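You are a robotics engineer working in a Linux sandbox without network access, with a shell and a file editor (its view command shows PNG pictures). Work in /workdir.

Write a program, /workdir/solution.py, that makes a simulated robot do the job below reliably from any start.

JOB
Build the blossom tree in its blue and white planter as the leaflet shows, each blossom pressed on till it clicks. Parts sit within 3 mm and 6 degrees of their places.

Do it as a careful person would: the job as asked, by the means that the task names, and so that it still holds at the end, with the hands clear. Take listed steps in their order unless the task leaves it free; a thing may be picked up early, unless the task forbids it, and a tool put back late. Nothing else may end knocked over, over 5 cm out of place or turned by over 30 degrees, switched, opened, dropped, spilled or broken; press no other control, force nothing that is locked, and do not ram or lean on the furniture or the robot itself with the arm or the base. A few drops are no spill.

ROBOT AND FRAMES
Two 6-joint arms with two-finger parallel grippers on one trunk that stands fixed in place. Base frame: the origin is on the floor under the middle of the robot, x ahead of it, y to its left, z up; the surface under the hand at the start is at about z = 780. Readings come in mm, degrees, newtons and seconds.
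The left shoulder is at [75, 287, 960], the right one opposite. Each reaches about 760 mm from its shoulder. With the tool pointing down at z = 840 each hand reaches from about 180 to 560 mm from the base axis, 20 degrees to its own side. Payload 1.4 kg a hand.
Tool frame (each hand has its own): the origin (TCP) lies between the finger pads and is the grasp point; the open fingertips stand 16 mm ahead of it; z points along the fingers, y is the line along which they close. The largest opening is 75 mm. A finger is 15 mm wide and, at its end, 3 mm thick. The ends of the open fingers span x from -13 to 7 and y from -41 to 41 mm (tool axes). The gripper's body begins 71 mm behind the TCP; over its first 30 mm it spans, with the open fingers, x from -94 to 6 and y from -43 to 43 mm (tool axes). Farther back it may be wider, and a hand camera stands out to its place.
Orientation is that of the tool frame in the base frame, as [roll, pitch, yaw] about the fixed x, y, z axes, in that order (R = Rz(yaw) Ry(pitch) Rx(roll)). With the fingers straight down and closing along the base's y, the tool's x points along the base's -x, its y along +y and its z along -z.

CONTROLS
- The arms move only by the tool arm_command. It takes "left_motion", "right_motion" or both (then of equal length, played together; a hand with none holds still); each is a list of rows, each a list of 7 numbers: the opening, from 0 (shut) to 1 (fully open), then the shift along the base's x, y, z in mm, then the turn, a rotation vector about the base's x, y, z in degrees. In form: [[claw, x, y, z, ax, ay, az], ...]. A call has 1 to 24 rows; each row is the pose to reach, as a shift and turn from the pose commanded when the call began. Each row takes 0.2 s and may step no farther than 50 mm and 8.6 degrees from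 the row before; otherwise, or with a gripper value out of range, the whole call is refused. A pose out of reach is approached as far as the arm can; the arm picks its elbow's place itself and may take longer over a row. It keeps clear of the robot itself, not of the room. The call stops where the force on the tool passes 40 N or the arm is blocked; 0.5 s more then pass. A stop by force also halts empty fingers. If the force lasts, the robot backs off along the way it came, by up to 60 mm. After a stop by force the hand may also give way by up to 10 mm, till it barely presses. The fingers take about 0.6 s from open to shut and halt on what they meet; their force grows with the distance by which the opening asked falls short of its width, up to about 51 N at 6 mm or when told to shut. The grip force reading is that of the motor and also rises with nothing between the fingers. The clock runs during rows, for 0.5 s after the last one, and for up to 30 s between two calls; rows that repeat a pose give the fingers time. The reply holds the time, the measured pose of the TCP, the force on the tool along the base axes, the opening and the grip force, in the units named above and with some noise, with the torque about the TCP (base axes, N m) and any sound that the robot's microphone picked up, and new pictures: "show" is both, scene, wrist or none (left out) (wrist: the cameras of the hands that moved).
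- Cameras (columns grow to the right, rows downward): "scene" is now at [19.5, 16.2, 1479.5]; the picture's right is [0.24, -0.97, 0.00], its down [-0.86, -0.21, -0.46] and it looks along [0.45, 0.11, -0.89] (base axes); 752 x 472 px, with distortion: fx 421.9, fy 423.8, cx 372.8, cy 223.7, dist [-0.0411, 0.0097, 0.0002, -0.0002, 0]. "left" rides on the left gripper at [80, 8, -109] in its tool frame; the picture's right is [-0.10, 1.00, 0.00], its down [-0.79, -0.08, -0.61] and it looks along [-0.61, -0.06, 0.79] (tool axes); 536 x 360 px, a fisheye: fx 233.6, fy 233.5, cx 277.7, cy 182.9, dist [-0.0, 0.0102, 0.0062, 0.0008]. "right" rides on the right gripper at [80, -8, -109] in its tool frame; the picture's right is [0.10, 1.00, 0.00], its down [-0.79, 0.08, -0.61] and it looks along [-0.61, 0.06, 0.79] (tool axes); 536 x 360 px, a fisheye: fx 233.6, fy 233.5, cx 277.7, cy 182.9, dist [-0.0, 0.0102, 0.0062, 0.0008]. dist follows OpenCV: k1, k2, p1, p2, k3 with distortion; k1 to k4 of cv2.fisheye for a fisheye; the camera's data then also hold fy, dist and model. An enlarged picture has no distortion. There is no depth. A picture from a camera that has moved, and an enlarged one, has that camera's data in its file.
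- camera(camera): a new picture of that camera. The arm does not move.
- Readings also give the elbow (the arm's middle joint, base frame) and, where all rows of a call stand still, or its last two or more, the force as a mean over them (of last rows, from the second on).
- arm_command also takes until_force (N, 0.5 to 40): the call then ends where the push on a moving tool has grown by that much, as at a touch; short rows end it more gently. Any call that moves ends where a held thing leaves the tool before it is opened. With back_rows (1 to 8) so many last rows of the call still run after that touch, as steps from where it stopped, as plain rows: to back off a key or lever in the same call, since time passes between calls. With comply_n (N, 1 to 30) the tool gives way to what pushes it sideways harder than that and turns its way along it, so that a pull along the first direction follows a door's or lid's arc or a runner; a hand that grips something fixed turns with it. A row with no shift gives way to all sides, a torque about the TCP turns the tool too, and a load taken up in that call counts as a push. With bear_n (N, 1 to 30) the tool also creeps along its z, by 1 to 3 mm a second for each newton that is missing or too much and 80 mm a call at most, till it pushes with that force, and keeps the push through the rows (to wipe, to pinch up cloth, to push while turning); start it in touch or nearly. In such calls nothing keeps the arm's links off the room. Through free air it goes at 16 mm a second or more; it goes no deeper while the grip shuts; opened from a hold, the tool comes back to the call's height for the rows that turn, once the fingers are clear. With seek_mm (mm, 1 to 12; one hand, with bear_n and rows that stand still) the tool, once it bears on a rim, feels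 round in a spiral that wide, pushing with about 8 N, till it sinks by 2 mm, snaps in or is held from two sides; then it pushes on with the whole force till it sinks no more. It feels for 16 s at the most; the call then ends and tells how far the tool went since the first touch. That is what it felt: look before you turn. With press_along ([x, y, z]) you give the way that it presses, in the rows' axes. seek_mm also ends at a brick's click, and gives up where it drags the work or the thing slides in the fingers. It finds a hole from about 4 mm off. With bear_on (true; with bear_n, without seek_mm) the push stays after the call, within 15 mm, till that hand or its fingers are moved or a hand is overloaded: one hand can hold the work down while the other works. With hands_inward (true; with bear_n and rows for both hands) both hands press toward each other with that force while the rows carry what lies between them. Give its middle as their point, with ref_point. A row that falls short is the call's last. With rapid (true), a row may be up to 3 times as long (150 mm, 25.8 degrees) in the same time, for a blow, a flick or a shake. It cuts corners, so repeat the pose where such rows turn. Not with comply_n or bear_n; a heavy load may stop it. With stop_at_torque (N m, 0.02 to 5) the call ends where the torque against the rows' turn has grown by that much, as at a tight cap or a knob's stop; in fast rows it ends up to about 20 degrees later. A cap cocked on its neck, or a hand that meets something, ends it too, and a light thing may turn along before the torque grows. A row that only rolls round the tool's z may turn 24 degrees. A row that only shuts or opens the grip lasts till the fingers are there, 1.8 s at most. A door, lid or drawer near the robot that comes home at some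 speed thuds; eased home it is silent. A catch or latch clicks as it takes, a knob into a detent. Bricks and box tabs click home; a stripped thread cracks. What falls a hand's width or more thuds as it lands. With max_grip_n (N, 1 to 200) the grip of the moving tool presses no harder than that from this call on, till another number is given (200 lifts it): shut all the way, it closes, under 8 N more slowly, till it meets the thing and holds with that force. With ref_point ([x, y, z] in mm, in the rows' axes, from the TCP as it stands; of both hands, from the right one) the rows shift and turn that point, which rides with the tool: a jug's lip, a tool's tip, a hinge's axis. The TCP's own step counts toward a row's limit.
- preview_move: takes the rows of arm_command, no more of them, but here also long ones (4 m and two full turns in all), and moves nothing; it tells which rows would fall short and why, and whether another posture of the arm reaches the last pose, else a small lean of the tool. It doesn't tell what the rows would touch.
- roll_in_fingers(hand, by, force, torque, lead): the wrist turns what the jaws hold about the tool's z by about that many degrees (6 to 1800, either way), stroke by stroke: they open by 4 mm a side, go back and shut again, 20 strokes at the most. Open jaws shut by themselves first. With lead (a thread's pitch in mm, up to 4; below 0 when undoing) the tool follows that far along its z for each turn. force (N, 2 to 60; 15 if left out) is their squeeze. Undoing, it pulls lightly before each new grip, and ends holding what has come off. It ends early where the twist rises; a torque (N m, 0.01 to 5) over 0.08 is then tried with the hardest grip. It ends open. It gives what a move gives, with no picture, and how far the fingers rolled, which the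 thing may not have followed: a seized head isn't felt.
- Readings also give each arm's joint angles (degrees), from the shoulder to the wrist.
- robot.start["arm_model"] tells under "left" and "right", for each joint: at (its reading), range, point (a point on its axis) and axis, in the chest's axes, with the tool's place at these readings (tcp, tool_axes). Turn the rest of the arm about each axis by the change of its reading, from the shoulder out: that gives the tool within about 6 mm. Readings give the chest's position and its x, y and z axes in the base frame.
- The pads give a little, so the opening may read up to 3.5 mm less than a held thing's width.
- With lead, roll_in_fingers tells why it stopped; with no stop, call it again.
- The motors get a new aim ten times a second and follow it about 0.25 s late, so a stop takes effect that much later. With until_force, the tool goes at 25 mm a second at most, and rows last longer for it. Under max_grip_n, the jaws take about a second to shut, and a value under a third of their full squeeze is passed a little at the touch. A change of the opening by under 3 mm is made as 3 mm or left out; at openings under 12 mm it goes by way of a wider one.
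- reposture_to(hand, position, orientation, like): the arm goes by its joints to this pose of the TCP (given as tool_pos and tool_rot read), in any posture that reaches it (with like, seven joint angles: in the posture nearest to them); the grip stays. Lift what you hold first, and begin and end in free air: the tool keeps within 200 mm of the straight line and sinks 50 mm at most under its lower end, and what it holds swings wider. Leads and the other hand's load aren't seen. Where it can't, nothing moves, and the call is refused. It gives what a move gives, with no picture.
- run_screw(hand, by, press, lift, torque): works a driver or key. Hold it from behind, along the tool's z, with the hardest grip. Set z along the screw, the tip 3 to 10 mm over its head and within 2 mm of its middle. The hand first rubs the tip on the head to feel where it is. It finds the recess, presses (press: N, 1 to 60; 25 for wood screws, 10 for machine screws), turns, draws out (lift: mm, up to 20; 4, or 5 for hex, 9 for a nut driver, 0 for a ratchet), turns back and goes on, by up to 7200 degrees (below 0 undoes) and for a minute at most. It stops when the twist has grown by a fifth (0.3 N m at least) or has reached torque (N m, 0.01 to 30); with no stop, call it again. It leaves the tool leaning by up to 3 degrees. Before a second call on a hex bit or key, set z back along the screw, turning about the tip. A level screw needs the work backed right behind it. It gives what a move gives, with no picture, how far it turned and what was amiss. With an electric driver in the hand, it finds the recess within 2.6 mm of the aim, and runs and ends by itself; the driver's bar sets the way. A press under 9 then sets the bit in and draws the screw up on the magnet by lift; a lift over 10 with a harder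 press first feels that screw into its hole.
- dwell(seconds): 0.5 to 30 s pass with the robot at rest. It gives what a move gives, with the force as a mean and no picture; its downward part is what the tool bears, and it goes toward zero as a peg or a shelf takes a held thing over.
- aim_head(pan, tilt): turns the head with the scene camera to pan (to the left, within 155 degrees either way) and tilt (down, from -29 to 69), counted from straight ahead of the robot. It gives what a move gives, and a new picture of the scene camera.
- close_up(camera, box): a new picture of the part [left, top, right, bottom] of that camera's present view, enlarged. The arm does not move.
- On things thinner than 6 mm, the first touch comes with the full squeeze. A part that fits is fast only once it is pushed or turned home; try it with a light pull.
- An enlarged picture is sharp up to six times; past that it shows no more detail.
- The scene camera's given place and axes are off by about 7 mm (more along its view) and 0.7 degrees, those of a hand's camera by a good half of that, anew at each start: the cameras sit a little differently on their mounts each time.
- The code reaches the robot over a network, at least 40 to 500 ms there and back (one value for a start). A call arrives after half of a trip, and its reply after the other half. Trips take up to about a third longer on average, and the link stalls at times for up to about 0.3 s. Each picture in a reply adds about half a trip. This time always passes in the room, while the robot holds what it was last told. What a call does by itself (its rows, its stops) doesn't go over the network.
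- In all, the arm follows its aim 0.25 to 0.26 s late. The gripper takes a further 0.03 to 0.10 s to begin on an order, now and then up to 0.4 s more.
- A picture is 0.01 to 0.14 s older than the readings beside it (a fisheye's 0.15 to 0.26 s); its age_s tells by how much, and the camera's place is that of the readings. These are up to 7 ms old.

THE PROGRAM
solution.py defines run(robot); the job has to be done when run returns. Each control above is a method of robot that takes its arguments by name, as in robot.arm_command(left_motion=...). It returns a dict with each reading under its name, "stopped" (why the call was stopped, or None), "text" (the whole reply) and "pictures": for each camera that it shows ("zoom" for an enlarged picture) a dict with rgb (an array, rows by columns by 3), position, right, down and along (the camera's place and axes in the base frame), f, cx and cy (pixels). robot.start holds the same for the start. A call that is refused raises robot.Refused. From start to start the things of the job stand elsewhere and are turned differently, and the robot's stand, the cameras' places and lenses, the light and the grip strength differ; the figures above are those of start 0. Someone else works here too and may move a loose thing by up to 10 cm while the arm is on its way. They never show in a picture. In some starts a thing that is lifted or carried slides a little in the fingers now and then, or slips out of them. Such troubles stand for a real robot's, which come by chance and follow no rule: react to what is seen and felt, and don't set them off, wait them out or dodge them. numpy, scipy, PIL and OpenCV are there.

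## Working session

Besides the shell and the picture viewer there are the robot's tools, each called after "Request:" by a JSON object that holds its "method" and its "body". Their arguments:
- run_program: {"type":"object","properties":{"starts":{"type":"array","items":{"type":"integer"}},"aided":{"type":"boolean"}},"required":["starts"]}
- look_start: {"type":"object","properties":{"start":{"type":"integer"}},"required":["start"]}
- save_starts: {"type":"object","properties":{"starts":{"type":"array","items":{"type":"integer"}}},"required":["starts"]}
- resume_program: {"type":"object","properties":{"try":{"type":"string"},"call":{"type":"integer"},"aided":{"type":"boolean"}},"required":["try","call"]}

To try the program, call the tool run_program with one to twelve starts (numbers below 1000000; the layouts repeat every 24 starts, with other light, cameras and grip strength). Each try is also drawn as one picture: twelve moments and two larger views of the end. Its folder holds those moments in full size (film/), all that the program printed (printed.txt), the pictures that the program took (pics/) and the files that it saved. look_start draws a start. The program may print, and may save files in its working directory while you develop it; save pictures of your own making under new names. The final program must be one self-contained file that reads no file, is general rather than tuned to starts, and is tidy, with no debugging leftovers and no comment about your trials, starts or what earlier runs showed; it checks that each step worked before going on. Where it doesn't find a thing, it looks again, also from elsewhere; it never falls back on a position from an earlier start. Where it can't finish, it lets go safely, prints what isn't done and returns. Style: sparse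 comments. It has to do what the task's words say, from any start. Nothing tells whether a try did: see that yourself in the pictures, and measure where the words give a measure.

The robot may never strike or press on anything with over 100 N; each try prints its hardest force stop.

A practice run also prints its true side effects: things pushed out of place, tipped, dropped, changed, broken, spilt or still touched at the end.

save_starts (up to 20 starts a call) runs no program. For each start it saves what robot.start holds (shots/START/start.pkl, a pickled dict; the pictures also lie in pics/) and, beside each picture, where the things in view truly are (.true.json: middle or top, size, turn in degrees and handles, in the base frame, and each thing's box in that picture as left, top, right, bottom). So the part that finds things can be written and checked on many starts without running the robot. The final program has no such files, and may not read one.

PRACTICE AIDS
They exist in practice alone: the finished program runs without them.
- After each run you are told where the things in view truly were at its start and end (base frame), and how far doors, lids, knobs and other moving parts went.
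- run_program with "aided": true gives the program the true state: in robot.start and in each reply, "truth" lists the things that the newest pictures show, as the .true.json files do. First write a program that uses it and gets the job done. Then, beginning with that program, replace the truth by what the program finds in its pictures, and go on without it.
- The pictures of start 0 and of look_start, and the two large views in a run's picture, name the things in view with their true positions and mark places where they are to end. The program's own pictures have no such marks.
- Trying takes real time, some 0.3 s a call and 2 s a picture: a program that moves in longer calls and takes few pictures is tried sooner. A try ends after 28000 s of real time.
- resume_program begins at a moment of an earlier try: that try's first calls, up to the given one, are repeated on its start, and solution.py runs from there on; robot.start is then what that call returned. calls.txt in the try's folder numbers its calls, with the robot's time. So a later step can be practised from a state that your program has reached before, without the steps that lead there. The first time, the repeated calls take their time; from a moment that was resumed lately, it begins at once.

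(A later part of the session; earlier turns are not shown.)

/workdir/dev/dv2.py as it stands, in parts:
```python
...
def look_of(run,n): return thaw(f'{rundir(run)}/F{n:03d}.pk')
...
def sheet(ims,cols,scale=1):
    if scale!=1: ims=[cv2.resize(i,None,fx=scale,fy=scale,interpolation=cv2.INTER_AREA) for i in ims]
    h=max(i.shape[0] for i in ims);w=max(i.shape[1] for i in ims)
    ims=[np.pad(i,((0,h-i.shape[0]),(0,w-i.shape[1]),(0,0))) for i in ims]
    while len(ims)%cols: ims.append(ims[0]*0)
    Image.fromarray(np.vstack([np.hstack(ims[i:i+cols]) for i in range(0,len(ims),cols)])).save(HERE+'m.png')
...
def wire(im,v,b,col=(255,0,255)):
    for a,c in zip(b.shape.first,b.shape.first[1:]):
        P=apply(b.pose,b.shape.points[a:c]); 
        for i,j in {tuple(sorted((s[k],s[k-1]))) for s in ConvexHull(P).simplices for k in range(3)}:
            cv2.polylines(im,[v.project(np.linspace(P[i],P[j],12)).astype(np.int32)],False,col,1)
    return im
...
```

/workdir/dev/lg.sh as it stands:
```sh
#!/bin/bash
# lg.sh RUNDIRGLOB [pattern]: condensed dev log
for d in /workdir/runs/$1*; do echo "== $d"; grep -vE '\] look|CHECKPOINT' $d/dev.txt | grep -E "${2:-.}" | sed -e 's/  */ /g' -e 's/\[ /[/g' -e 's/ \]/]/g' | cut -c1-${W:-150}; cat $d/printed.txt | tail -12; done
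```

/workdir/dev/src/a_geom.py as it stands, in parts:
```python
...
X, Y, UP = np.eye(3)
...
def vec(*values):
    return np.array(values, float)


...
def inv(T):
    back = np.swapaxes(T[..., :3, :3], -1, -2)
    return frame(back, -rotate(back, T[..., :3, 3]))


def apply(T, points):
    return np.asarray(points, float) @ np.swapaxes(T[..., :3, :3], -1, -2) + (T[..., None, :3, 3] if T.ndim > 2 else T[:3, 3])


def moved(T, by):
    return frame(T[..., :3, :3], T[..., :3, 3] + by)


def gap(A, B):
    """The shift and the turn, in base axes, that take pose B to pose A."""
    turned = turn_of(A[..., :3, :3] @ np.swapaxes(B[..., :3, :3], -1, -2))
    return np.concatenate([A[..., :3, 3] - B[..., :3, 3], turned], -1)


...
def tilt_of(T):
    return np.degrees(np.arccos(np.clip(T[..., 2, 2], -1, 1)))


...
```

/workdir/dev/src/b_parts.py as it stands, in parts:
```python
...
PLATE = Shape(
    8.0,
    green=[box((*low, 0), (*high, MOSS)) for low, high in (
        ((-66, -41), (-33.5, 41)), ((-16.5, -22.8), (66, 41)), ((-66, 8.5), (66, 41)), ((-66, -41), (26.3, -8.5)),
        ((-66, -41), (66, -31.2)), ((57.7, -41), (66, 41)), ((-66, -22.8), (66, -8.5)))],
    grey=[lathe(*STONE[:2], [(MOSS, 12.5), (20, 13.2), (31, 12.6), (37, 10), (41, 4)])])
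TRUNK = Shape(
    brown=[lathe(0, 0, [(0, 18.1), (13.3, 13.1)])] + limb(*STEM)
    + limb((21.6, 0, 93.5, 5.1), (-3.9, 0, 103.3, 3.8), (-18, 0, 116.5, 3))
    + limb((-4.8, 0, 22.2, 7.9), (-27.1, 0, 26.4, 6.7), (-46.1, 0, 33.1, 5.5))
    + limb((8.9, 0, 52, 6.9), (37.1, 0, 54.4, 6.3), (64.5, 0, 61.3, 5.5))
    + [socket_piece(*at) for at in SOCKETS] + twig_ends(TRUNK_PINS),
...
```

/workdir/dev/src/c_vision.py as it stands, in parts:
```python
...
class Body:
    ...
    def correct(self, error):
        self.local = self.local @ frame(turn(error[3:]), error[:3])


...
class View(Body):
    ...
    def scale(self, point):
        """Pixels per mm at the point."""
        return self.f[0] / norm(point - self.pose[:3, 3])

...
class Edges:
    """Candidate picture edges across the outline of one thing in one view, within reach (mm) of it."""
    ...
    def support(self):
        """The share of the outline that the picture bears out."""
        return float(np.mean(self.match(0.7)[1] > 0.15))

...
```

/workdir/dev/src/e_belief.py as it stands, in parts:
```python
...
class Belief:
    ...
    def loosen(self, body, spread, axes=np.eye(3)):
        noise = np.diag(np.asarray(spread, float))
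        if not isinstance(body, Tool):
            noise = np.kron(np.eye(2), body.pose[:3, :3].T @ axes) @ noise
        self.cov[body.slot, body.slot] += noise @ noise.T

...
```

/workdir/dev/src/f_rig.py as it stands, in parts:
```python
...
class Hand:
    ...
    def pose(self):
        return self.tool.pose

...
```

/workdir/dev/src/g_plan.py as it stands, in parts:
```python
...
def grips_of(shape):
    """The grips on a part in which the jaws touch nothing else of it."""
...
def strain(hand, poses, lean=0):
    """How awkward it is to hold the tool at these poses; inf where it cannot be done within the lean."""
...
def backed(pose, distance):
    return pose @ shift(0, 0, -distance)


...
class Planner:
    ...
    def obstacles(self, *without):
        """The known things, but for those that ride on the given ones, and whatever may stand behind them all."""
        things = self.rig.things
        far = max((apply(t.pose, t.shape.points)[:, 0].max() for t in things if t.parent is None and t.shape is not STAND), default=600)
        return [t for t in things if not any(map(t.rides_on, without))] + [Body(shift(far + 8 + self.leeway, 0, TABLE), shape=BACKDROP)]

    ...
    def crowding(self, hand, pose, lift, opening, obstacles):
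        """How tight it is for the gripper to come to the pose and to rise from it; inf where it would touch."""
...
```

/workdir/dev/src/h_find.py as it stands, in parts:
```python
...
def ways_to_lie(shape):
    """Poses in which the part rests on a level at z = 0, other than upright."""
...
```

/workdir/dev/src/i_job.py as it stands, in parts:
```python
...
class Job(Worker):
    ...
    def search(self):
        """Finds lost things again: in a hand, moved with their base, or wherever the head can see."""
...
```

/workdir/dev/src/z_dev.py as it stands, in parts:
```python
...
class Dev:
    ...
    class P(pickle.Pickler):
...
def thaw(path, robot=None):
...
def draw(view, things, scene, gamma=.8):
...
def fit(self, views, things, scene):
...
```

View /workdir/dev/m.png

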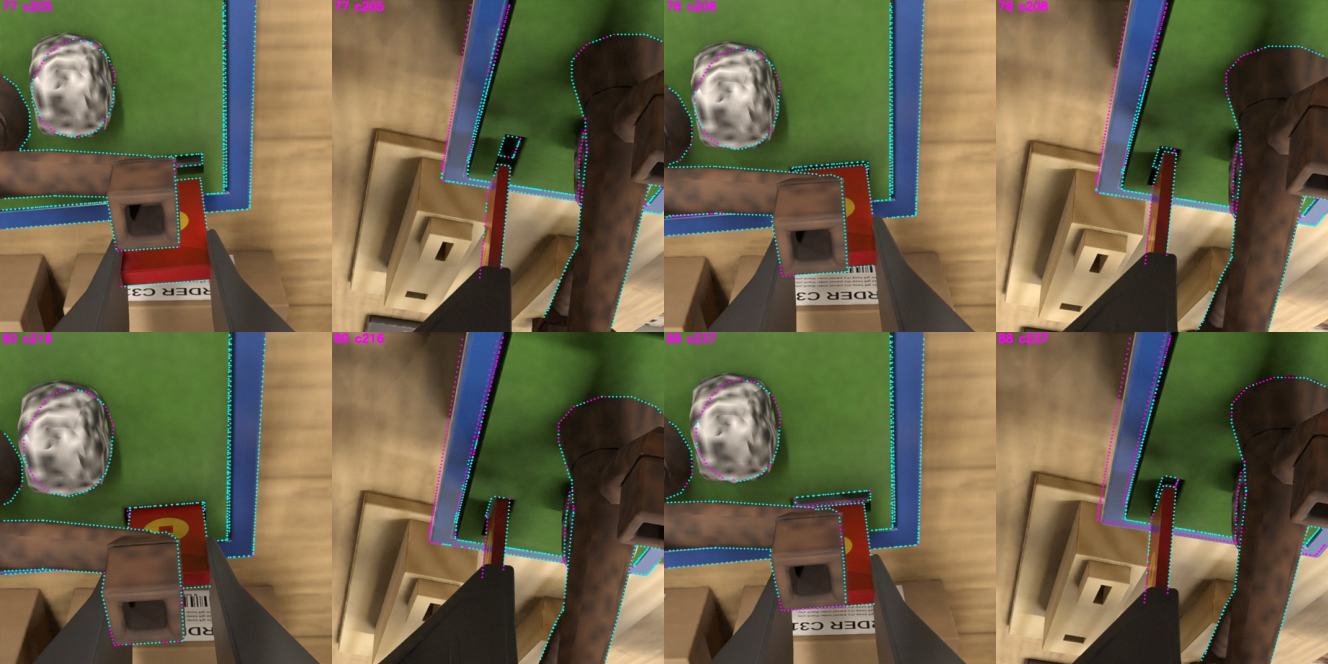

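```bash
cd /workdir/dev; cat > z4.py <<'E'
from dv2 import *
for n in (72,73,74,75,76,77,78,79,80):
    B,views,things,scene=look_of('32:10',n)
    th={t.name:t for t in things}
    r=B.fit(views,things,scene)
    s=''
    for v in views:
        s+=' | '+v.parent.name+' '+' '.join('%s%.2f/%d'%(t.name[:2],(e.support() if e.count else 0),e.count) for t in things for e in [Edges(v,t,scene,1.5)])
    print(n,s)
    print('    ',*[(t.name[:4],t.pose[:3,3].round(1).tolist(),round(float(tilt_of(t.pose)),1)) for t in things], th['envelope'].local[:3,3])
B,views,things,scene=look_of('32:10',77); B.fit(views,things,scene)
ims=[]
for v in views:
    im=np.ascontiguousarray(v.rgb.astype(np.uint8))
    for t in things:
        if t.name in('envelope','planter'): wire(im,v,t,(0,255,255) if t.name=='envelope' else (255,0,255))
    ims.append(im[:,:536])
sheet(ims[:2],2)
E
python3 z4.py
```

```text
72  | left pl0.94/33 mo0.00/0 tr0.00/0 ra0.00/0 en1.00/44 sh0.00/0 fi0.82/68 fi0.72/54 | scene pl0.93/91 mo0.91/169 tr0.98/52 ra0.00/0 en1.00/47 sh0.98/89 fi0.76/33 fi0.75/61
     ('plan', [442.0, 68.2, 780.0], 0.0) ('moss', [441.9, 68.0, 827.0], 0.3) ('trun', [443.7, 43.7, 835.7], 0.6) ('rack', [417.9, 343.4, 780.0], 0.0) ('enve', [472.2, 242.7, 817.9], 0.3) ('shor', [372.2, 308.4, 818.2], 2.2) ('fing', [464.6, 262.6, 939.0], 174.7) ('fing', [464.3, 218.9, 939.3], 174.7) [100.12  55.31  37.89]
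73  | left pl0.00/0 tr0.00/0 ra0.00/0 en0.98/61 sh0.00/0 fi0.82/88 fi1.00/79 | scene pl0.95/91 tr0.98/52 ra0.00/0 en1.00/47 sh0.99/89 fi0.80/30 fi0.54/71
     ('plan', [442.1, 68.2, 780.0], 0.0) ('trun', [443.7, 43.7, 835.7], 0.6) ('rack', [418.0, 343.4, 780.0], 0.0) ('enve', [472.5, 242.8, 817.9], 0.1) ('shor', [372.4, 308.4, 818.3], 2.3) ('fing', [468.7, 263.4, 899.5], 174.8) ('fing', [468.2, 219.7, 899.7], 174.8) [100.12  55.38  37.93]
74  | left ra0.00/0 en0.98/48 sh0.00/0 | scene ra0.00/0 en0.97/32 sh0.98/88
     ('rack', [418.0, 343.4, 780.0], 0.0) ('enve', [472.3, 242.7, 818.4], 0.4) ('shor', [372.3, 308.3, 818.3], 2.4) [ 2.59  0.41 58.25]
75  | left tr0.00/0 ra0.00/0 en0.99/72 sh0.00/0 | scene tr0.96/48 ra0.00/0 en0.96/52 sh0.67/6
     ('trun', [443.7, 43.6, 835.8], 0.6) ('rack', [418.0, 343.4, 780.0], 0.0) ('enve', [472.2, 242.7, 852.3], 1.5) ('shor', [372.3, 308.3, 818.3], 2.4) [ 2.13  0.44 57.45]
76  | left pl1.00/142 mo0.86/267 tr0.98/173 ra0.00/0 en1.00/47 | scene pl0.96/296 mo0.91/290 tr0.96/303 ra0.00/0 en0.80/20
     ('plan', [442.5, 68.5, 779.6], 0.0) ('moss', [442.3, 68.3, 826.6], 0.4) ('trun', [444.1, 44.0, 835.0], 0.4) ('rack', [417.8, 343.5, 780.0], 0.0) ('enve', [465.8, 111.4, 851.3], 0.1) [ 2.08  0.49 57.46]
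77  | left pl0.99/138 mo0.87/263 tr0.96/151 ra0.00/0 en0.98/46 | right pl0.52/141 mo0.71/217 tr0.87/152 ra0.00/0 en0.63/63 | scene pl0.97/297 mo0.92/290 tr0.95/304 ra0.00/0 en0.80/20
     ('plan', [442.5, 68.8, 779.5], 0.0) ('moss', [442.3, 68.6, 826.4], 0.4) ('trun', [444.2, 44.1, 834.7], 0.3) ('rack', [417.4, 343.8, 780.0], 0.0) ('enve', [469.3, 112.5, 845.4], 0.3) [ 2.08  0.56 57.88]
78  | left pl1.00/138 mo0.75/256 tr0.93/162 ra0.00/0 en1.00/42 | right pl0.46/155 mo0.72/208 tr0.82/154 ra0.00/0 en0.63/63
     ('plan', [442.4, 68.8, 779.5], 0.0) ('moss', [442.2, 68.7, 826.2], 0.4) ('trun', [444.1, 44.1, 834.8], 0.3) ('rack', [417.3, 343.8, 780.0], 0.0) ('enve', [465.3, 113.0, 834.7], 0.7) [ 2.03  0.65 57.9 ]
79  | left pl1.00/138 mo0.83/234 tr0.92/167 ra0.00/0 en0.95/22 | right pl0.72/157 mo0.59/210 tr0.81/149 ra0.00/0 en0.46/52
     ('plan', [442.2, 69.3, 779.4], 0.1) ('moss', [441.9, 69.0, 826.2], 0.3) ('trun', [443.8, 44.4, 835.0], 0.3) ('rack', [417.3, 343.8, 780.0], 0.0) ('enve', [464.2, 112.7, 827.6], 1.7) [ 2.22  0.64 58.03]
80  | left pl0.97/129 mo0.79/234 tr0.90/165 ra0.00/0 en1.00/24 | right pl0.32/162 mo0.68/214 tr0.86/145 ra0.00/0 en0.47/38
     ('plan', [442.7, 68.8, 779.4], 0.1) ('moss', [442.3, 68.6, 826.2], 0.2) ('trun', [444.1, 43.9, 835.3], 0.4) ('rack', [417.2, 343.9, 780.0], 0.0) ('enve', [464.9, 113.1, 820.5], 0.4) [ 2.35  0.37 58.14]
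```

View /workdir/dev/m.png

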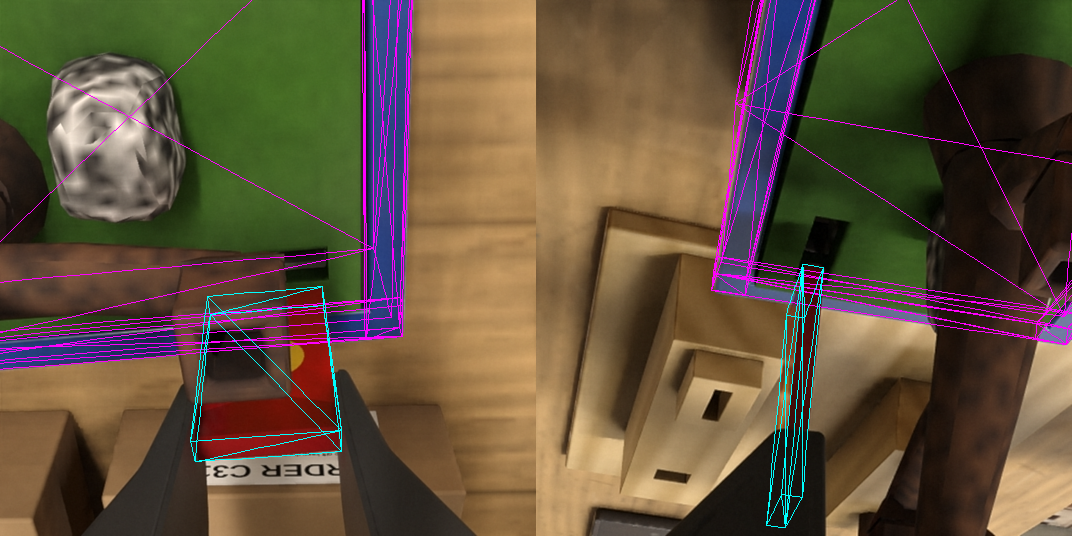

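```bash
cd /workdir/dev; cat > z5.py <<'E'
from dv2 import *
def rep(tag,views,things,scene):
    s=''
    for v in views:
        s+=' | '+v.parent.name+' '+' '.join('%s%.2f'%(t.name[:2],e.support()) for t in things for e in [Edges(v,t,scene,1.5)] if e.count)
    th={t.name:t for t in things}
    print(tag,s,'\n     env in planter',apply(inv(th['planter'].pose),th['envelope'].pose[:3,3]),'planter',th['planter'].pose[:3,3],'tool',views[1].parent.parent.errors.round(1))
for tag in ('none','plain','twice','loose.5','loose1','noplate','cam'):
    B,views,things,scene=look_of('32:10',77)
    tool=views[1].parent.parent
    if tag=='none': print(np.sqrt(np.diag(B.cov)[tool.slot]),np.sqrt(np.diag(B.cov)[views[1].parent.slot]), gap(views[1].parent.local,views[1].parent.nominal)); rep(tag,views,things,scene); continue
    if tag.startswith('loose'): B.loosen(tool,[0]*6+[float(tag[5:])]*6)
    if tag=='cam': B.loosen(views[1].parent,[3,3,3,1,1,1])
    if tag=='noplate': B.fit(views,[t for t in things if t.shape is not PLATE],scene)
    else: B.fit(views,things,scene)
    if tag=='twice': B.fit(views,things,scene)
    rep(tag,views,things,scene)
E
python3 z5.py
```

```text
[0.19 0.23 0.33 0.27 0.25 0.24 0.35 0.35 0.35 0.35 0.35 0.35] [0.37 0.31 0.33 0.11 0.13 0.09] [ 3.9  -1.82 -4.8   0.2   0.45  0.36]
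none  | left pl0.61 mo0.73 tr0.80 en0.98 | right pl0.23 mo0.32 tr0.18 en0.14 | scene pl0.97 mo0.91 tr0.95 en0.55 
     env in planter [ 40.41 -29.96  66.55] planter [442.53  68.48 779.57] tool [ 1.3 -0.2  0.5 -0.8  1.2 -0.8  0.  -0.   0.   0.  -0.   0. ]
plain  | left pl0.99 mo0.87 tr0.96 en0.98 | right pl0.52 mo0.71 tr0.87 en0.63 | scene pl0.97 mo0.92 tr0.95 en0.80 
     env in planter [ 41.37 -30.32  65.92] planter [442.53  68.79 779.45] tool [ 1.3 -0.2  0.4 -0.9  1.2 -0.8  0.  -0.1 -0.  -0.1  0.2  0.2]
twice  | left pl0.99 mo0.87 tr0.96 en0.98 | right pl0.53 mo0.71 tr0.87 en0.62 | scene pl0.97 mo0.91 tr0.96 en0.80 
     env in planter [ 41.39 -30.33  65.8 ] planter [442.51  68.91 779.4 ] tool [ 1.3 -0.2  0.4 -0.9  1.2 -0.8  0.  -0.1 -0.  -0.1  0.2  0.2]
loose.5  | left pl0.99 mo0.87 tr0.96 en0.98 | right pl0.52 mo0.72 tr0.87 en0.63 | scene pl0.97 mo0.91 tr0.95 en0.80 
     env in planter [ 41.37 -30.32  65.91] planter [442.54  68.82 779.45] tool [ 1.3 -0.2  0.4 -0.9  1.2 -0.8  0.1 -0.1  0.1 -0.2  0.3  0.3]
loose1  | left pl0.99 mo0.86 tr0.97 en0.98 | right pl0.51 mo0.71 tr0.86 en0.62 | scene pl0.97 mo0.92 tr0.95 en0.80 
     env in planter [ 41.37 -30.32  65.93] planter [442.55  68.76 779.46] tool [ 1.3 -0.2  0.4 -0.8  1.2 -0.8  0.1 -0.3  0.3 -0.4  0.3  0.4]
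noplate  | left pl0.98 mo0.85 tr0.97 en0.98 | right pl0.48 mo0.68 tr0.88 en0.58 | scene pl0.97 mo0.91 tr0.95 en0.81 
     env in planter [ 41.31 -30.32  65.87] planter [442.6   68.76 779.41] tool [ 1.3 -0.2  0.5 -0.9  1.2 -0.8  0.1  0.  -0.  -0.2  0.2  0.2]
cam  | left pl0.99 mo0.86 tr0.97 en0.98 | right pl0.50 mo0.71 tr0.85 en0.60 | scene pl0.97 mo0.92 tr0.96 en0.81 
     env in planter [ 41.37 -30.3   65.94] planter [442.48  68.58 779.45] tool [ 1.3 -0.2  0.5 -0.8  1.2 -0.8 -0.  -0.1 -0.   0.   0.   0. ]
```

```bash
cd /workdir/dev; cat > z6.py <<'E'
from dv2 import *
B,views,things,scene=look_of('32:10',77); B.fit(views,things,scene); v=views[1]
print(v.f,v.centre,v.pose[:3,3],v.scale(things[0].middle))
a=draw(v,things,scene)
th={t.name:t for t in things}
for dz in (-12,-6,0,6,12):
    B,views,things,scene=look_of('32:10',77); v=views[1]; tool=v.parent.parent; th={t.name:t for t in things}
    B.loosen(v.parent,[10,10,10,2,2,2]); v.parent.correct(vec(0,0,dz,0,0,0))
    B.fit([v],things,scene)
    print(dz,' '.join('%s%.2f'%(t.name[:2],e.support()) for t in things for e in [Edges(v,t,scene,1.5)] if e.count),gap(v.parent.local,v.parent.nominal))
    if dz==12: b=draw(v,things,scene)
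sheet([cv2.resize(x[0:360,140:460],None,fx=2,fy=2,interpolation=cv2.INTER_CUBIC) for x in (a,b)],2)
E
python3 z6.py
```

```text
[1205.6 1205.6] [250.5 843.4] [ 529.23 -183.42  990.37] 3.714862887067815
-12 pl0.50 mo0.74 tr0.87 en0.62 [ 3.56 -0.67 -6.59  0.75  0.76  0.48]
-6 pl0.51 mo0.73 tr0.85 en0.60 [ 3.18 -0.69 -6.22  0.71  0.75  0.43]
0 pl0.51 mo0.74 tr0.86 en0.60 [ 2.66 -0.67 -5.7   0.66  0.74  0.38]
6 pl0.52 mo0.74 tr0.86 en0.62 [ 2.15 -0.82 -5.25  0.58  0.73  0.31]
12 pl0.56 mo0.73 tr0.86 en0.60 [ 1.21 -0.83 -4.53  0.48  0.79  0.21]
```

View /workdir/dev/m.png

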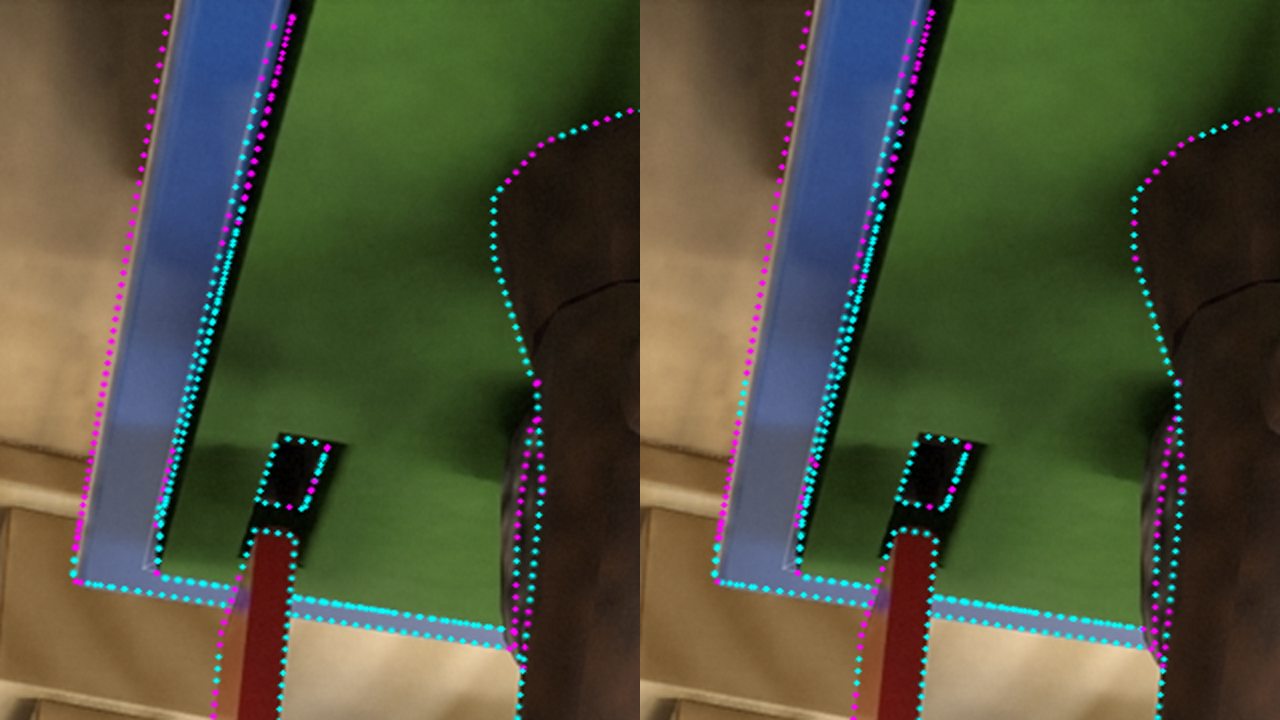

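```bash
cd /workdir/dev; cat > st.py <<'E'
import re,glob,sys,collections,numpy as np
np.set_printoptions(precision=1,suppress=True,linewidth=170)
D=collections.defaultdict(list)
for d in sorted(sum((glob.glob(f'/workdir/runs/{p}_*') for p in sys.argv[1:]),[])):
    cur=None
    for l in open(d+'/dev.txt'):
        if m:=re.search(r'PLAN (.*?) (left|right) .*(goal|STOP)',l): cur=m[1]+' '+m[3]
        if 'ASIDE' in l: cur='aside'
        if 'PINCH' in l: cur='pinch'
        if m:=re.search(r'\] (left|sunk) \[(.*?)\]',l): D[cur,m[1]].append([float(x) for x in m[2].split()])
for k,v in sorted(D.items(),key=str):
    v=np.array(v); print(k,len(v),'med',np.median(v,0),'sd',v.std(0),'max',np.abs(v).max(0))
E
python3 st.py 029 030 032; for s in 15 0 19; do W=120 ./lg.sh 032_start$s 'PLAN|TROUB|ASIDE|STOP|PECK|PINCH|REVIEW|^   ' | cut -c1-95 | sed -e 's/\[[-0-9. ]*\] \[[-0-9. ]*\] goal//' | tr '\n' ';' | cut -c1-3300; echo; done
```

```text
('aside', 'left') 8 med [ 0.2 -0.4  0.2 -0.1  0.1 -0. ] sd [1.5 1.4 1.6 0.2 0.2 0.3] max [2.7 2.4 3.4 0.4 0.4 0.8]
('blossom STOP', 'left') 3 med [ 0.2  1.4  1.6 -0.4  0.2 -0.1] sd [0.5 1.8 2.3 0.4 0.5 0.6] max [0.6 2.4 4.8 0.9 0.8 0.9]
('blossom goal', 'left') 32 med [-0.  -0.2  1.1  0.2 -0.   0.1] sd [0.3 0.3 0.6 0.4 0.2 1.3] max [1.2 1.2 1.4 1.3 0.5 3.4]
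('envelope goal', 'left') 6 med [0.3 0.3 0.5 0.  0.  0.5] sd [0.3 0.2 0.5 2.5 0.1 0.5] max [0.9 0.8 1.4 6.5 0.2 1.2]
('envelope goal', 'sunk') 15 med [-1.1 -0.4  3.2 -0.1  0.1 -0. ] sd [1.2 0.4 2.4 0.2 0.3 0.8] max [2.3 1.1 9.3 0.7 0.6 1.9]
('long branch goal', 'left') 6 med [-0.4  0.1 -0.   0.1 -2.7 -0.1] sd [0.2 0.2 0.2 0.4 0.1 0.1] max [0.5 0.4 0.3 0.9 3.  0.2]
('long branch goal', 'sunk') 6 med [-0.   0.2 -0.2 -0.3 -0.1 -0.4] sd [0.2 0.2 0.2 0.2 0.1 0.7] max [0.3 0.4 0.4 0.6 0.2 1.5]
('moss plate goal', 'left') 9 med [-0.2 -0.1  0.4 -0.1  0.  -0. ] sd [0.5 0.6 0.3 0.4 0.1 0.2] max [0.9 1.1 1.1 0.9 0.3 0.4]
('moss plate goal', 'sunk') 9 med [ 0.3  0.   0.5  0.  -0.1 -0.1] sd [0.5 0.4 0.3 0.1 0.1 0.2] max [1.4 1.  1.2 0.1 0.3 0.4]
('pinch', 'left') 22 med [ -0.1  -0.1   0.    0.1  -0.2 142.2] sd [  0.2   0.2   0.2   0.5   0.6 105.1] max [  0.5   0.5   0.4   1.4   1.4 146.9]
('short branch goal', 'left') 8 med [ 0.3  0.  -0.3  0.4  2.5 -0.1] sd [0.8 1.  0.3 0.6 1.3 1. ] max [2.4 2.5 0.6 1.2 2.7 2.9]
('short branch goal', 'sunk') 6 med [ 0.1 -0.2 -0.7 -0.1 -0.  -0.2] sd [0.2 0.2 0.1 0.2 0.2 0.5] max [0.5 0.3 0.7 0.4 0.4 1.5]
('trunk goal', 'left') 8 med [-0.1  0.1 -0.1 -0.2 -0.  -0.2] sd [0.3 0.3 0.3 0.2 0.1 0.2] max [0.5 0.5 0.6 0.6 0.3 0.7]
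('trunk goal', 'sunk') 9 med [-0.   0.1  0.2  0.  -0.1 -0.2] sd [0.5 0.9 6.3 0.5 0.2 0.3] max [ 0.9  2.4 20.1  1.2  0.5  0.9]
(None, 'left') 48 med [ 0.  -0.   0.   0.1  0.   0. ] sd [0.1 0.2 0.6 1.4 0.4 0.6] max [0.3 0.6 2.5 5.6 1.3 2. ]
== /workdir/runs/032_start15;[18] PLAN moss plate left 0.5 26 ;[46] PECK [0.51 -0.98 0.29] [-2.2 0.1 1.7];[55] PECK [1.18 1.22 -3.53] [-2.9 1.1 -1.3];[66] PLAN trunk left 3.8 16.4 ;[101] PECK [0.79 1.27 -4.18] [-1.7 0.5 -1.5];[116] PLAN envelope left 5.5 5 ;[164] PECK [-0.69 -2.22 -6.75] [3. -0.4 0.4];[183] PLAN long branch left 1.7 10.4 ;[229] PECK [0.55 -1.14 1.95] [-5.8 3.1 -0.8];[252] PECK [-1.4 -0.36 0.63] [-1.3 1.9 -1.2];[271] PECK [0.34 -0.22 -8.41] [-0.5 0.3 -0.8];[281] PLAN short branch left 3.8 8.9 ;[299] TROUBLE the short branch binds;[302] PLAN short branch left 3.9 8.9 ;[320] TROUBLE the short branch binds;[322] PLAN short branch left 4.5 10.4 ;[350] PECK [-0.24 1.27 -7.22] [-1.8 0.7 -1.];[360] PLAN blossom right 0.5 31 ;[385] PECK [0.94 -0.34 -6.48] [-2.1 -0.8 -0.4];[394] PLAN blossom left 0.1 31 ;[425] PECK [-0.16 -0.34 -2.61] [-0.3 0.8 -0.2];[437] PECK [-0.46 -0.18 -5.6] [0.8 0.8 0.6];[447] PINCH left 3.9 39 [-0.71 -0.71 0.] [-0.71 0.71 0.];[463] PLAN blossom right 0.0 31 ;[491] PECK [-2.53 0.61 -7.53] [1.9 0.2 0.3];[500] PINCH right 1.7 32 [0.69 -0.69 -0.21] [-0.71 -0.71 0.];[516] PLAN blossom left 0.1 31 ;[544] PECK [0.38 0.82 -2.72] [-0.5 0.1 -1.];[556] PECK [-0.57 -0.62 -6.49] [-1. 1.3 -0.6];[566] PINCH left 1.8 32 [-0.25 -0.94 -0.21] [0.97 -0.26 0.];[582] PLAN blossom left 0.3 31 ;[605] PECK [0.88 0.04 -6.69] [3. -1.6 2.3];[613] PLAN blossom left 0.3 31 ;[639] PECK [-0.06 0.68 -3.16] [-2. 0.7 -1.1];[655] REVIEW planter [] ; moss plate [0.49 0.43 0.57 -0.24 0.04 0.41] ; trunk [-0.03 0.31 -0.21 -0.16 -0.09 1.47] ; envelope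 [0.56 0.47 1.53 0.41 -0.32 -179.46] ; long branch [-0.2 -0.2 -0.21 0.9 -2.93 -0.2] ; short branch [0.3 -0.56 -0.27 2.18 2.87 -0.32] ; blossom [-0.06 0.02 0.1 0.31 0. -70.07] ; blossom [-0.06 0.09 -0.13 0.75 0.53 -71.09] ; blossom [-0.3 -0.09 0.11 0.19 -0.09 2.65] ; blossom [-0.1 0.22 -0.04 0.84 0.14 0.62] ; blossom [-0.01 -0.02 -0.1 0.23 0.22 -71.51] ; blossom [0.1 -0.04 -0.12 0.27 0.39 -72.25];The blossom tree is built.;

== /workdir/runs/032_start0;[18] PLAN moss plate left 0.1 26 ;[53] PECK [-0. -1.76 -4.54] [-2.7 2.6 -1.7];[65] PLAN trunk left 0.5 10.0 ;[99] PECK [-0.86 -0.83 -4.8] [-1.8 0.8 -0.7];[109] PLAN envelope left 3.3 28 ;[138] PECK [-1.69 -0.73 -6.12] [0.3 -1.3 0.3];[148] PLAN long branch left 0.6 10.4 ;[185] PECK [-0.55 -1.37 -4.91] [0.5 0.7 -1.5];[196] PLAN short branch left 0.7 10.4 ;[229] PECK [-1.1 0.62 -3.7] [-0.7 1. -0.3];[239] PLAN blossom left 0.1 31 ;[265] PECK [-0.1 0.5 -4.86] [0.6 0.2 -0.2];[273] PINCH right 2.7 36 [-0.49 0.85 -0.21] [0.87 0.5 0.];[289] PLAN blossom right 0.1 31 ;[315] PECK [0.54 -1.11 -6.53] [0.1 -0.5 -0.7];[323] PINCH left 2.1 32 [0.49 0.85 -0.21] [-0.87 0.5 0.];[339] PLAN blossom left 0.3 31 ;[367] PECK [1.26 0.55 -3.86] [-0.1 0.5 -0.7];[376] PINCH right 2.3 36 [-0.49 0.85 -0.21] [0.87 0.5 0.];[394] PLAN blossom right 0.2 31 ;[422] PECK [0.57 -0.95 -5.39] [-1.2 -1.3 -0.5];[430] PINCH right 1.9 32 [-0.49 0.85 -0.21] [0.87 0.5 0.];[446] PLAN blossom right 4.4 31 ;[477] PECK [-0.16 0.68 -6.64] [-1.9 0. 0.1];[488] PLAN blossom right 7.4 32 [6.61 4.81 19.76] [-0.78 -0.57 -0.26] STOP;[508] PLAN blossom left 1.2 31 ;[531] PECK [0.46 -0.59 -6.98] [0.2 -0.7 0.5];[544] REVIEW planter [] ; moss plate [-0.65 0.18 0.15 -0.43 0.42 0.2] ; trunk [0.17 -0.7 0.78 0.29 -0.03 0.75] ; envelope [0.7 -0.23 0.7 -0.09 0.11 -0.28] ; long branch [-0.2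 -0.68 0.17 2.4 -2.79 -0.01] ; short branch [0.55 -0.34 -0.12 1.98 2.6 -0.18] ; blossom [-0.18 -0.25 -0.19 -0.1 0.23 143.1] ; blossom [-0.23 -0.25 -0.23 0.67 -0.09 70.26] ; blossom [-0.2 -0.36 -0.09 0.08 -0.44 -143.77] ; blossom [-0.2 -0.22 -0.19 0.68 -0.31 145.62] ; blossom [-0.03 -0.05 -0.13 0.01 -0.15 0.43] ; blossom [-0.05 -0.06 -0.18 0.1 -0.48 -143.44];The blossom tree is built.;

== /workdir/runs/032_start19;[18] PLAN moss plate left 0.0 26 ;[51] PECK [0.13 -0.86 -1.9] [-0.2 0.3 0.1];[69] PECK [-0.15 -1.03 -3.2] [-3.1 0.9 -1.8];[82] PLAN trunk left 0.5 10.0 ;[121] PECK [-1.69 -1.72 -7.85] [-0.6 1. -2.9];[134] PLAN envelope left 2.8 28 ;[161] PECK [-2.32 -0.38 -6.74] [0. 0.2 -0.1];[171] PLAN long branch left 0.5 10.4 ;[208] PECK [-0.66 -0.5 -5.85] [-1.3 0.6 -1.5];[220] PLAN short branch left 3.2 8.9 ;[246] PECK [-1.2 -0.24 -2.66] [-0.4 0.7 -1.];[258] PECK [-0.68 0.39 -3.32] [-1.6 2. -1.1];[268] PLAN blossom left 0.5 31 ;[296] PECK [-0.23 -0.17 -6.07] [-1.5 0.2 -1.7];[304] PINCH right 2.7 32 [-0.49 0.85 -0.21] [-0.87 -0.5 0.];[321] PLAN blossom right 0.1 31 ;[349] PECK [-0.44 -0.09 -3.79] [-1.2 -1.6 -1.1];[357] PINCH left 1.8 32 [0.49 0.85 -0.21] [-0.87 0.5 0.];[372] PLAN blossom left 1.8 31 ;[408] PECK [-0.99 -0.76 -4.67] [-1.2 -0.5 -1.4];[416] PINCH left 2.2 32 [0. 0.98 -0.21] [-1. 0. 0.];[433] PLAN blossom right 0.5 31 ;[460] PECK [-0.77 -0.49 -4.38] [-0.4 0.4 -0.6];[470] PINCH right 2.3 32 [-0.25 0.94 -0.21] [0.97 0.26 0.];[485] PLAN blossom right 1.7 31 ;[507] PECK [-0.54 0.87 -4.08] [-2.6 -1.8 -0.9];[517] PLAN blossom right 12.7 12.2 [3.18 4.38 -6.84] [-0.36 -0.49 0.79] STOP;[519] TROUBLE there is no free way for the right arm;[521] PLAN blossom right 13.9 12.2 [3.18 4.38 -6.84] [-0.36 -0.49 0.79] STOP;[540] TROUBLE the blossom is not where it was expected;[547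] PLAN blossom right 14.5 12.2 [1.18 -1.62 -8.] [0. 0. 1.] STOP;[566] PLAN blossom right 12.6 12.2 [3.82 -1.24 -7.46] [-0.48 0.15 0.87] STOP;[586] TROUBLE the blossom is not where it was expected;[593] PLAN blossom left 14.4 12.2 [3.67 5.06 -6.36] [-0.22 -0.31 0.92] STOP;[612] PLAN blossom right 11.2 12.2 [5.15 1.67 -6.84] [-0.58 -0.19 0.79] STOP;[634] TROUBLE the blossom is not where it was expected;[640] PLAN blossom right 1.1 31 ;[662] PECK [-1.09 -0.88 -5.69] [-0.4 -0.9 -0.7];[676] REVIEW planter [] ; moss plate [-0.67 -0.44 1. -0.13 -0.47 -0.39] ; trunk [0.1 -0.51 0.06 -0.22 -0.08 -0.73] ; envelope [-0.43 -0.04 1.24 -0.31 -0.07 1.41] ; long branch [-0.36 -0.28 0.08 2.28 -2.76 -0.1] ; short branch [0.3 -0.15 -0.2 2.27 2.72 -0.12] ; blossom [-0.1 -0.14 -0.05 -0.06 0.38 144.8] ; blossom [0.08 -0.21 -0.2 0.49 -0.73 143.05] ; blossom [-0.18 -0.36 -0.03 -0.27 -0.21 1.33] ; blossom [0.18 -0.03 -0.04 -0.12 -0.36 143.29] ; blossom [-0.03 0.07 0. -0.02 -0.22 142.67] ; blossom [0.09 -0.03 -0.08 -0.32 0.17 -72.45];The blossom tree is built.;
```

```bash
cd /workdir/dev; cat > z7.py <<'E'
from feas import *
os.chdir('/tmp')
job,_=thaw('/workdir/runs/032_start5/C128.pk',robot=object()); P=job.planner
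K=job.racked[0]; print(K.pose.round(2),K.parent, job.clearings)
for r in ways_to_lie(TRUNK): print('rest',r[2].round(2))
for lee in (0,60):
  P.leeway=lee; others=P.obstacles(K)
  for h in job.rig.hands:
    h.gape=0
    G=grips_of(TRUNK); at=K.pose@np.array([g.pose for g in G])
    s=strain(h,at,5)+strain(h,moved(at,46*UP),15)+strain(h,backed(at,36),18)
    ok=[i for i in np.nonzero(np.isfinite(s))[0] if np.isfinite(P.crowding(h,at[i],46,G[i].opening,others))]
    print(lee,h.side,len(G),np.isfinite(s).sum(),len(ok),[(G[i].pose[:3,3].round().tolist(),G[i].pose[:3,2].round(1).tolist()) for i in ok[:6]])
E
python3 z7.py
```

```text
[[  0.95  -0.03   0.31 527.57]
 [ -0.31  -0.08   0.95 403.75]
 [ -0.01  -1.    -0.08 802.77]
 [  0.     0.     0.     1.  ]] None [array([273.05, -33.76]), array([265.83,  15.71]), array([280.27, -83.24]), array([ 441.09, -129.97]), array([ 376.91, -136.  ])]
rest [ 0.11  0.99 -0.08 17.94]
rest [ 0.07 -1.   -0.07 18.01]
0 left 785 3 0 []
0 right 785 0 0 []
60 left 785 3 0 []
60 right 785 0 0 []
```

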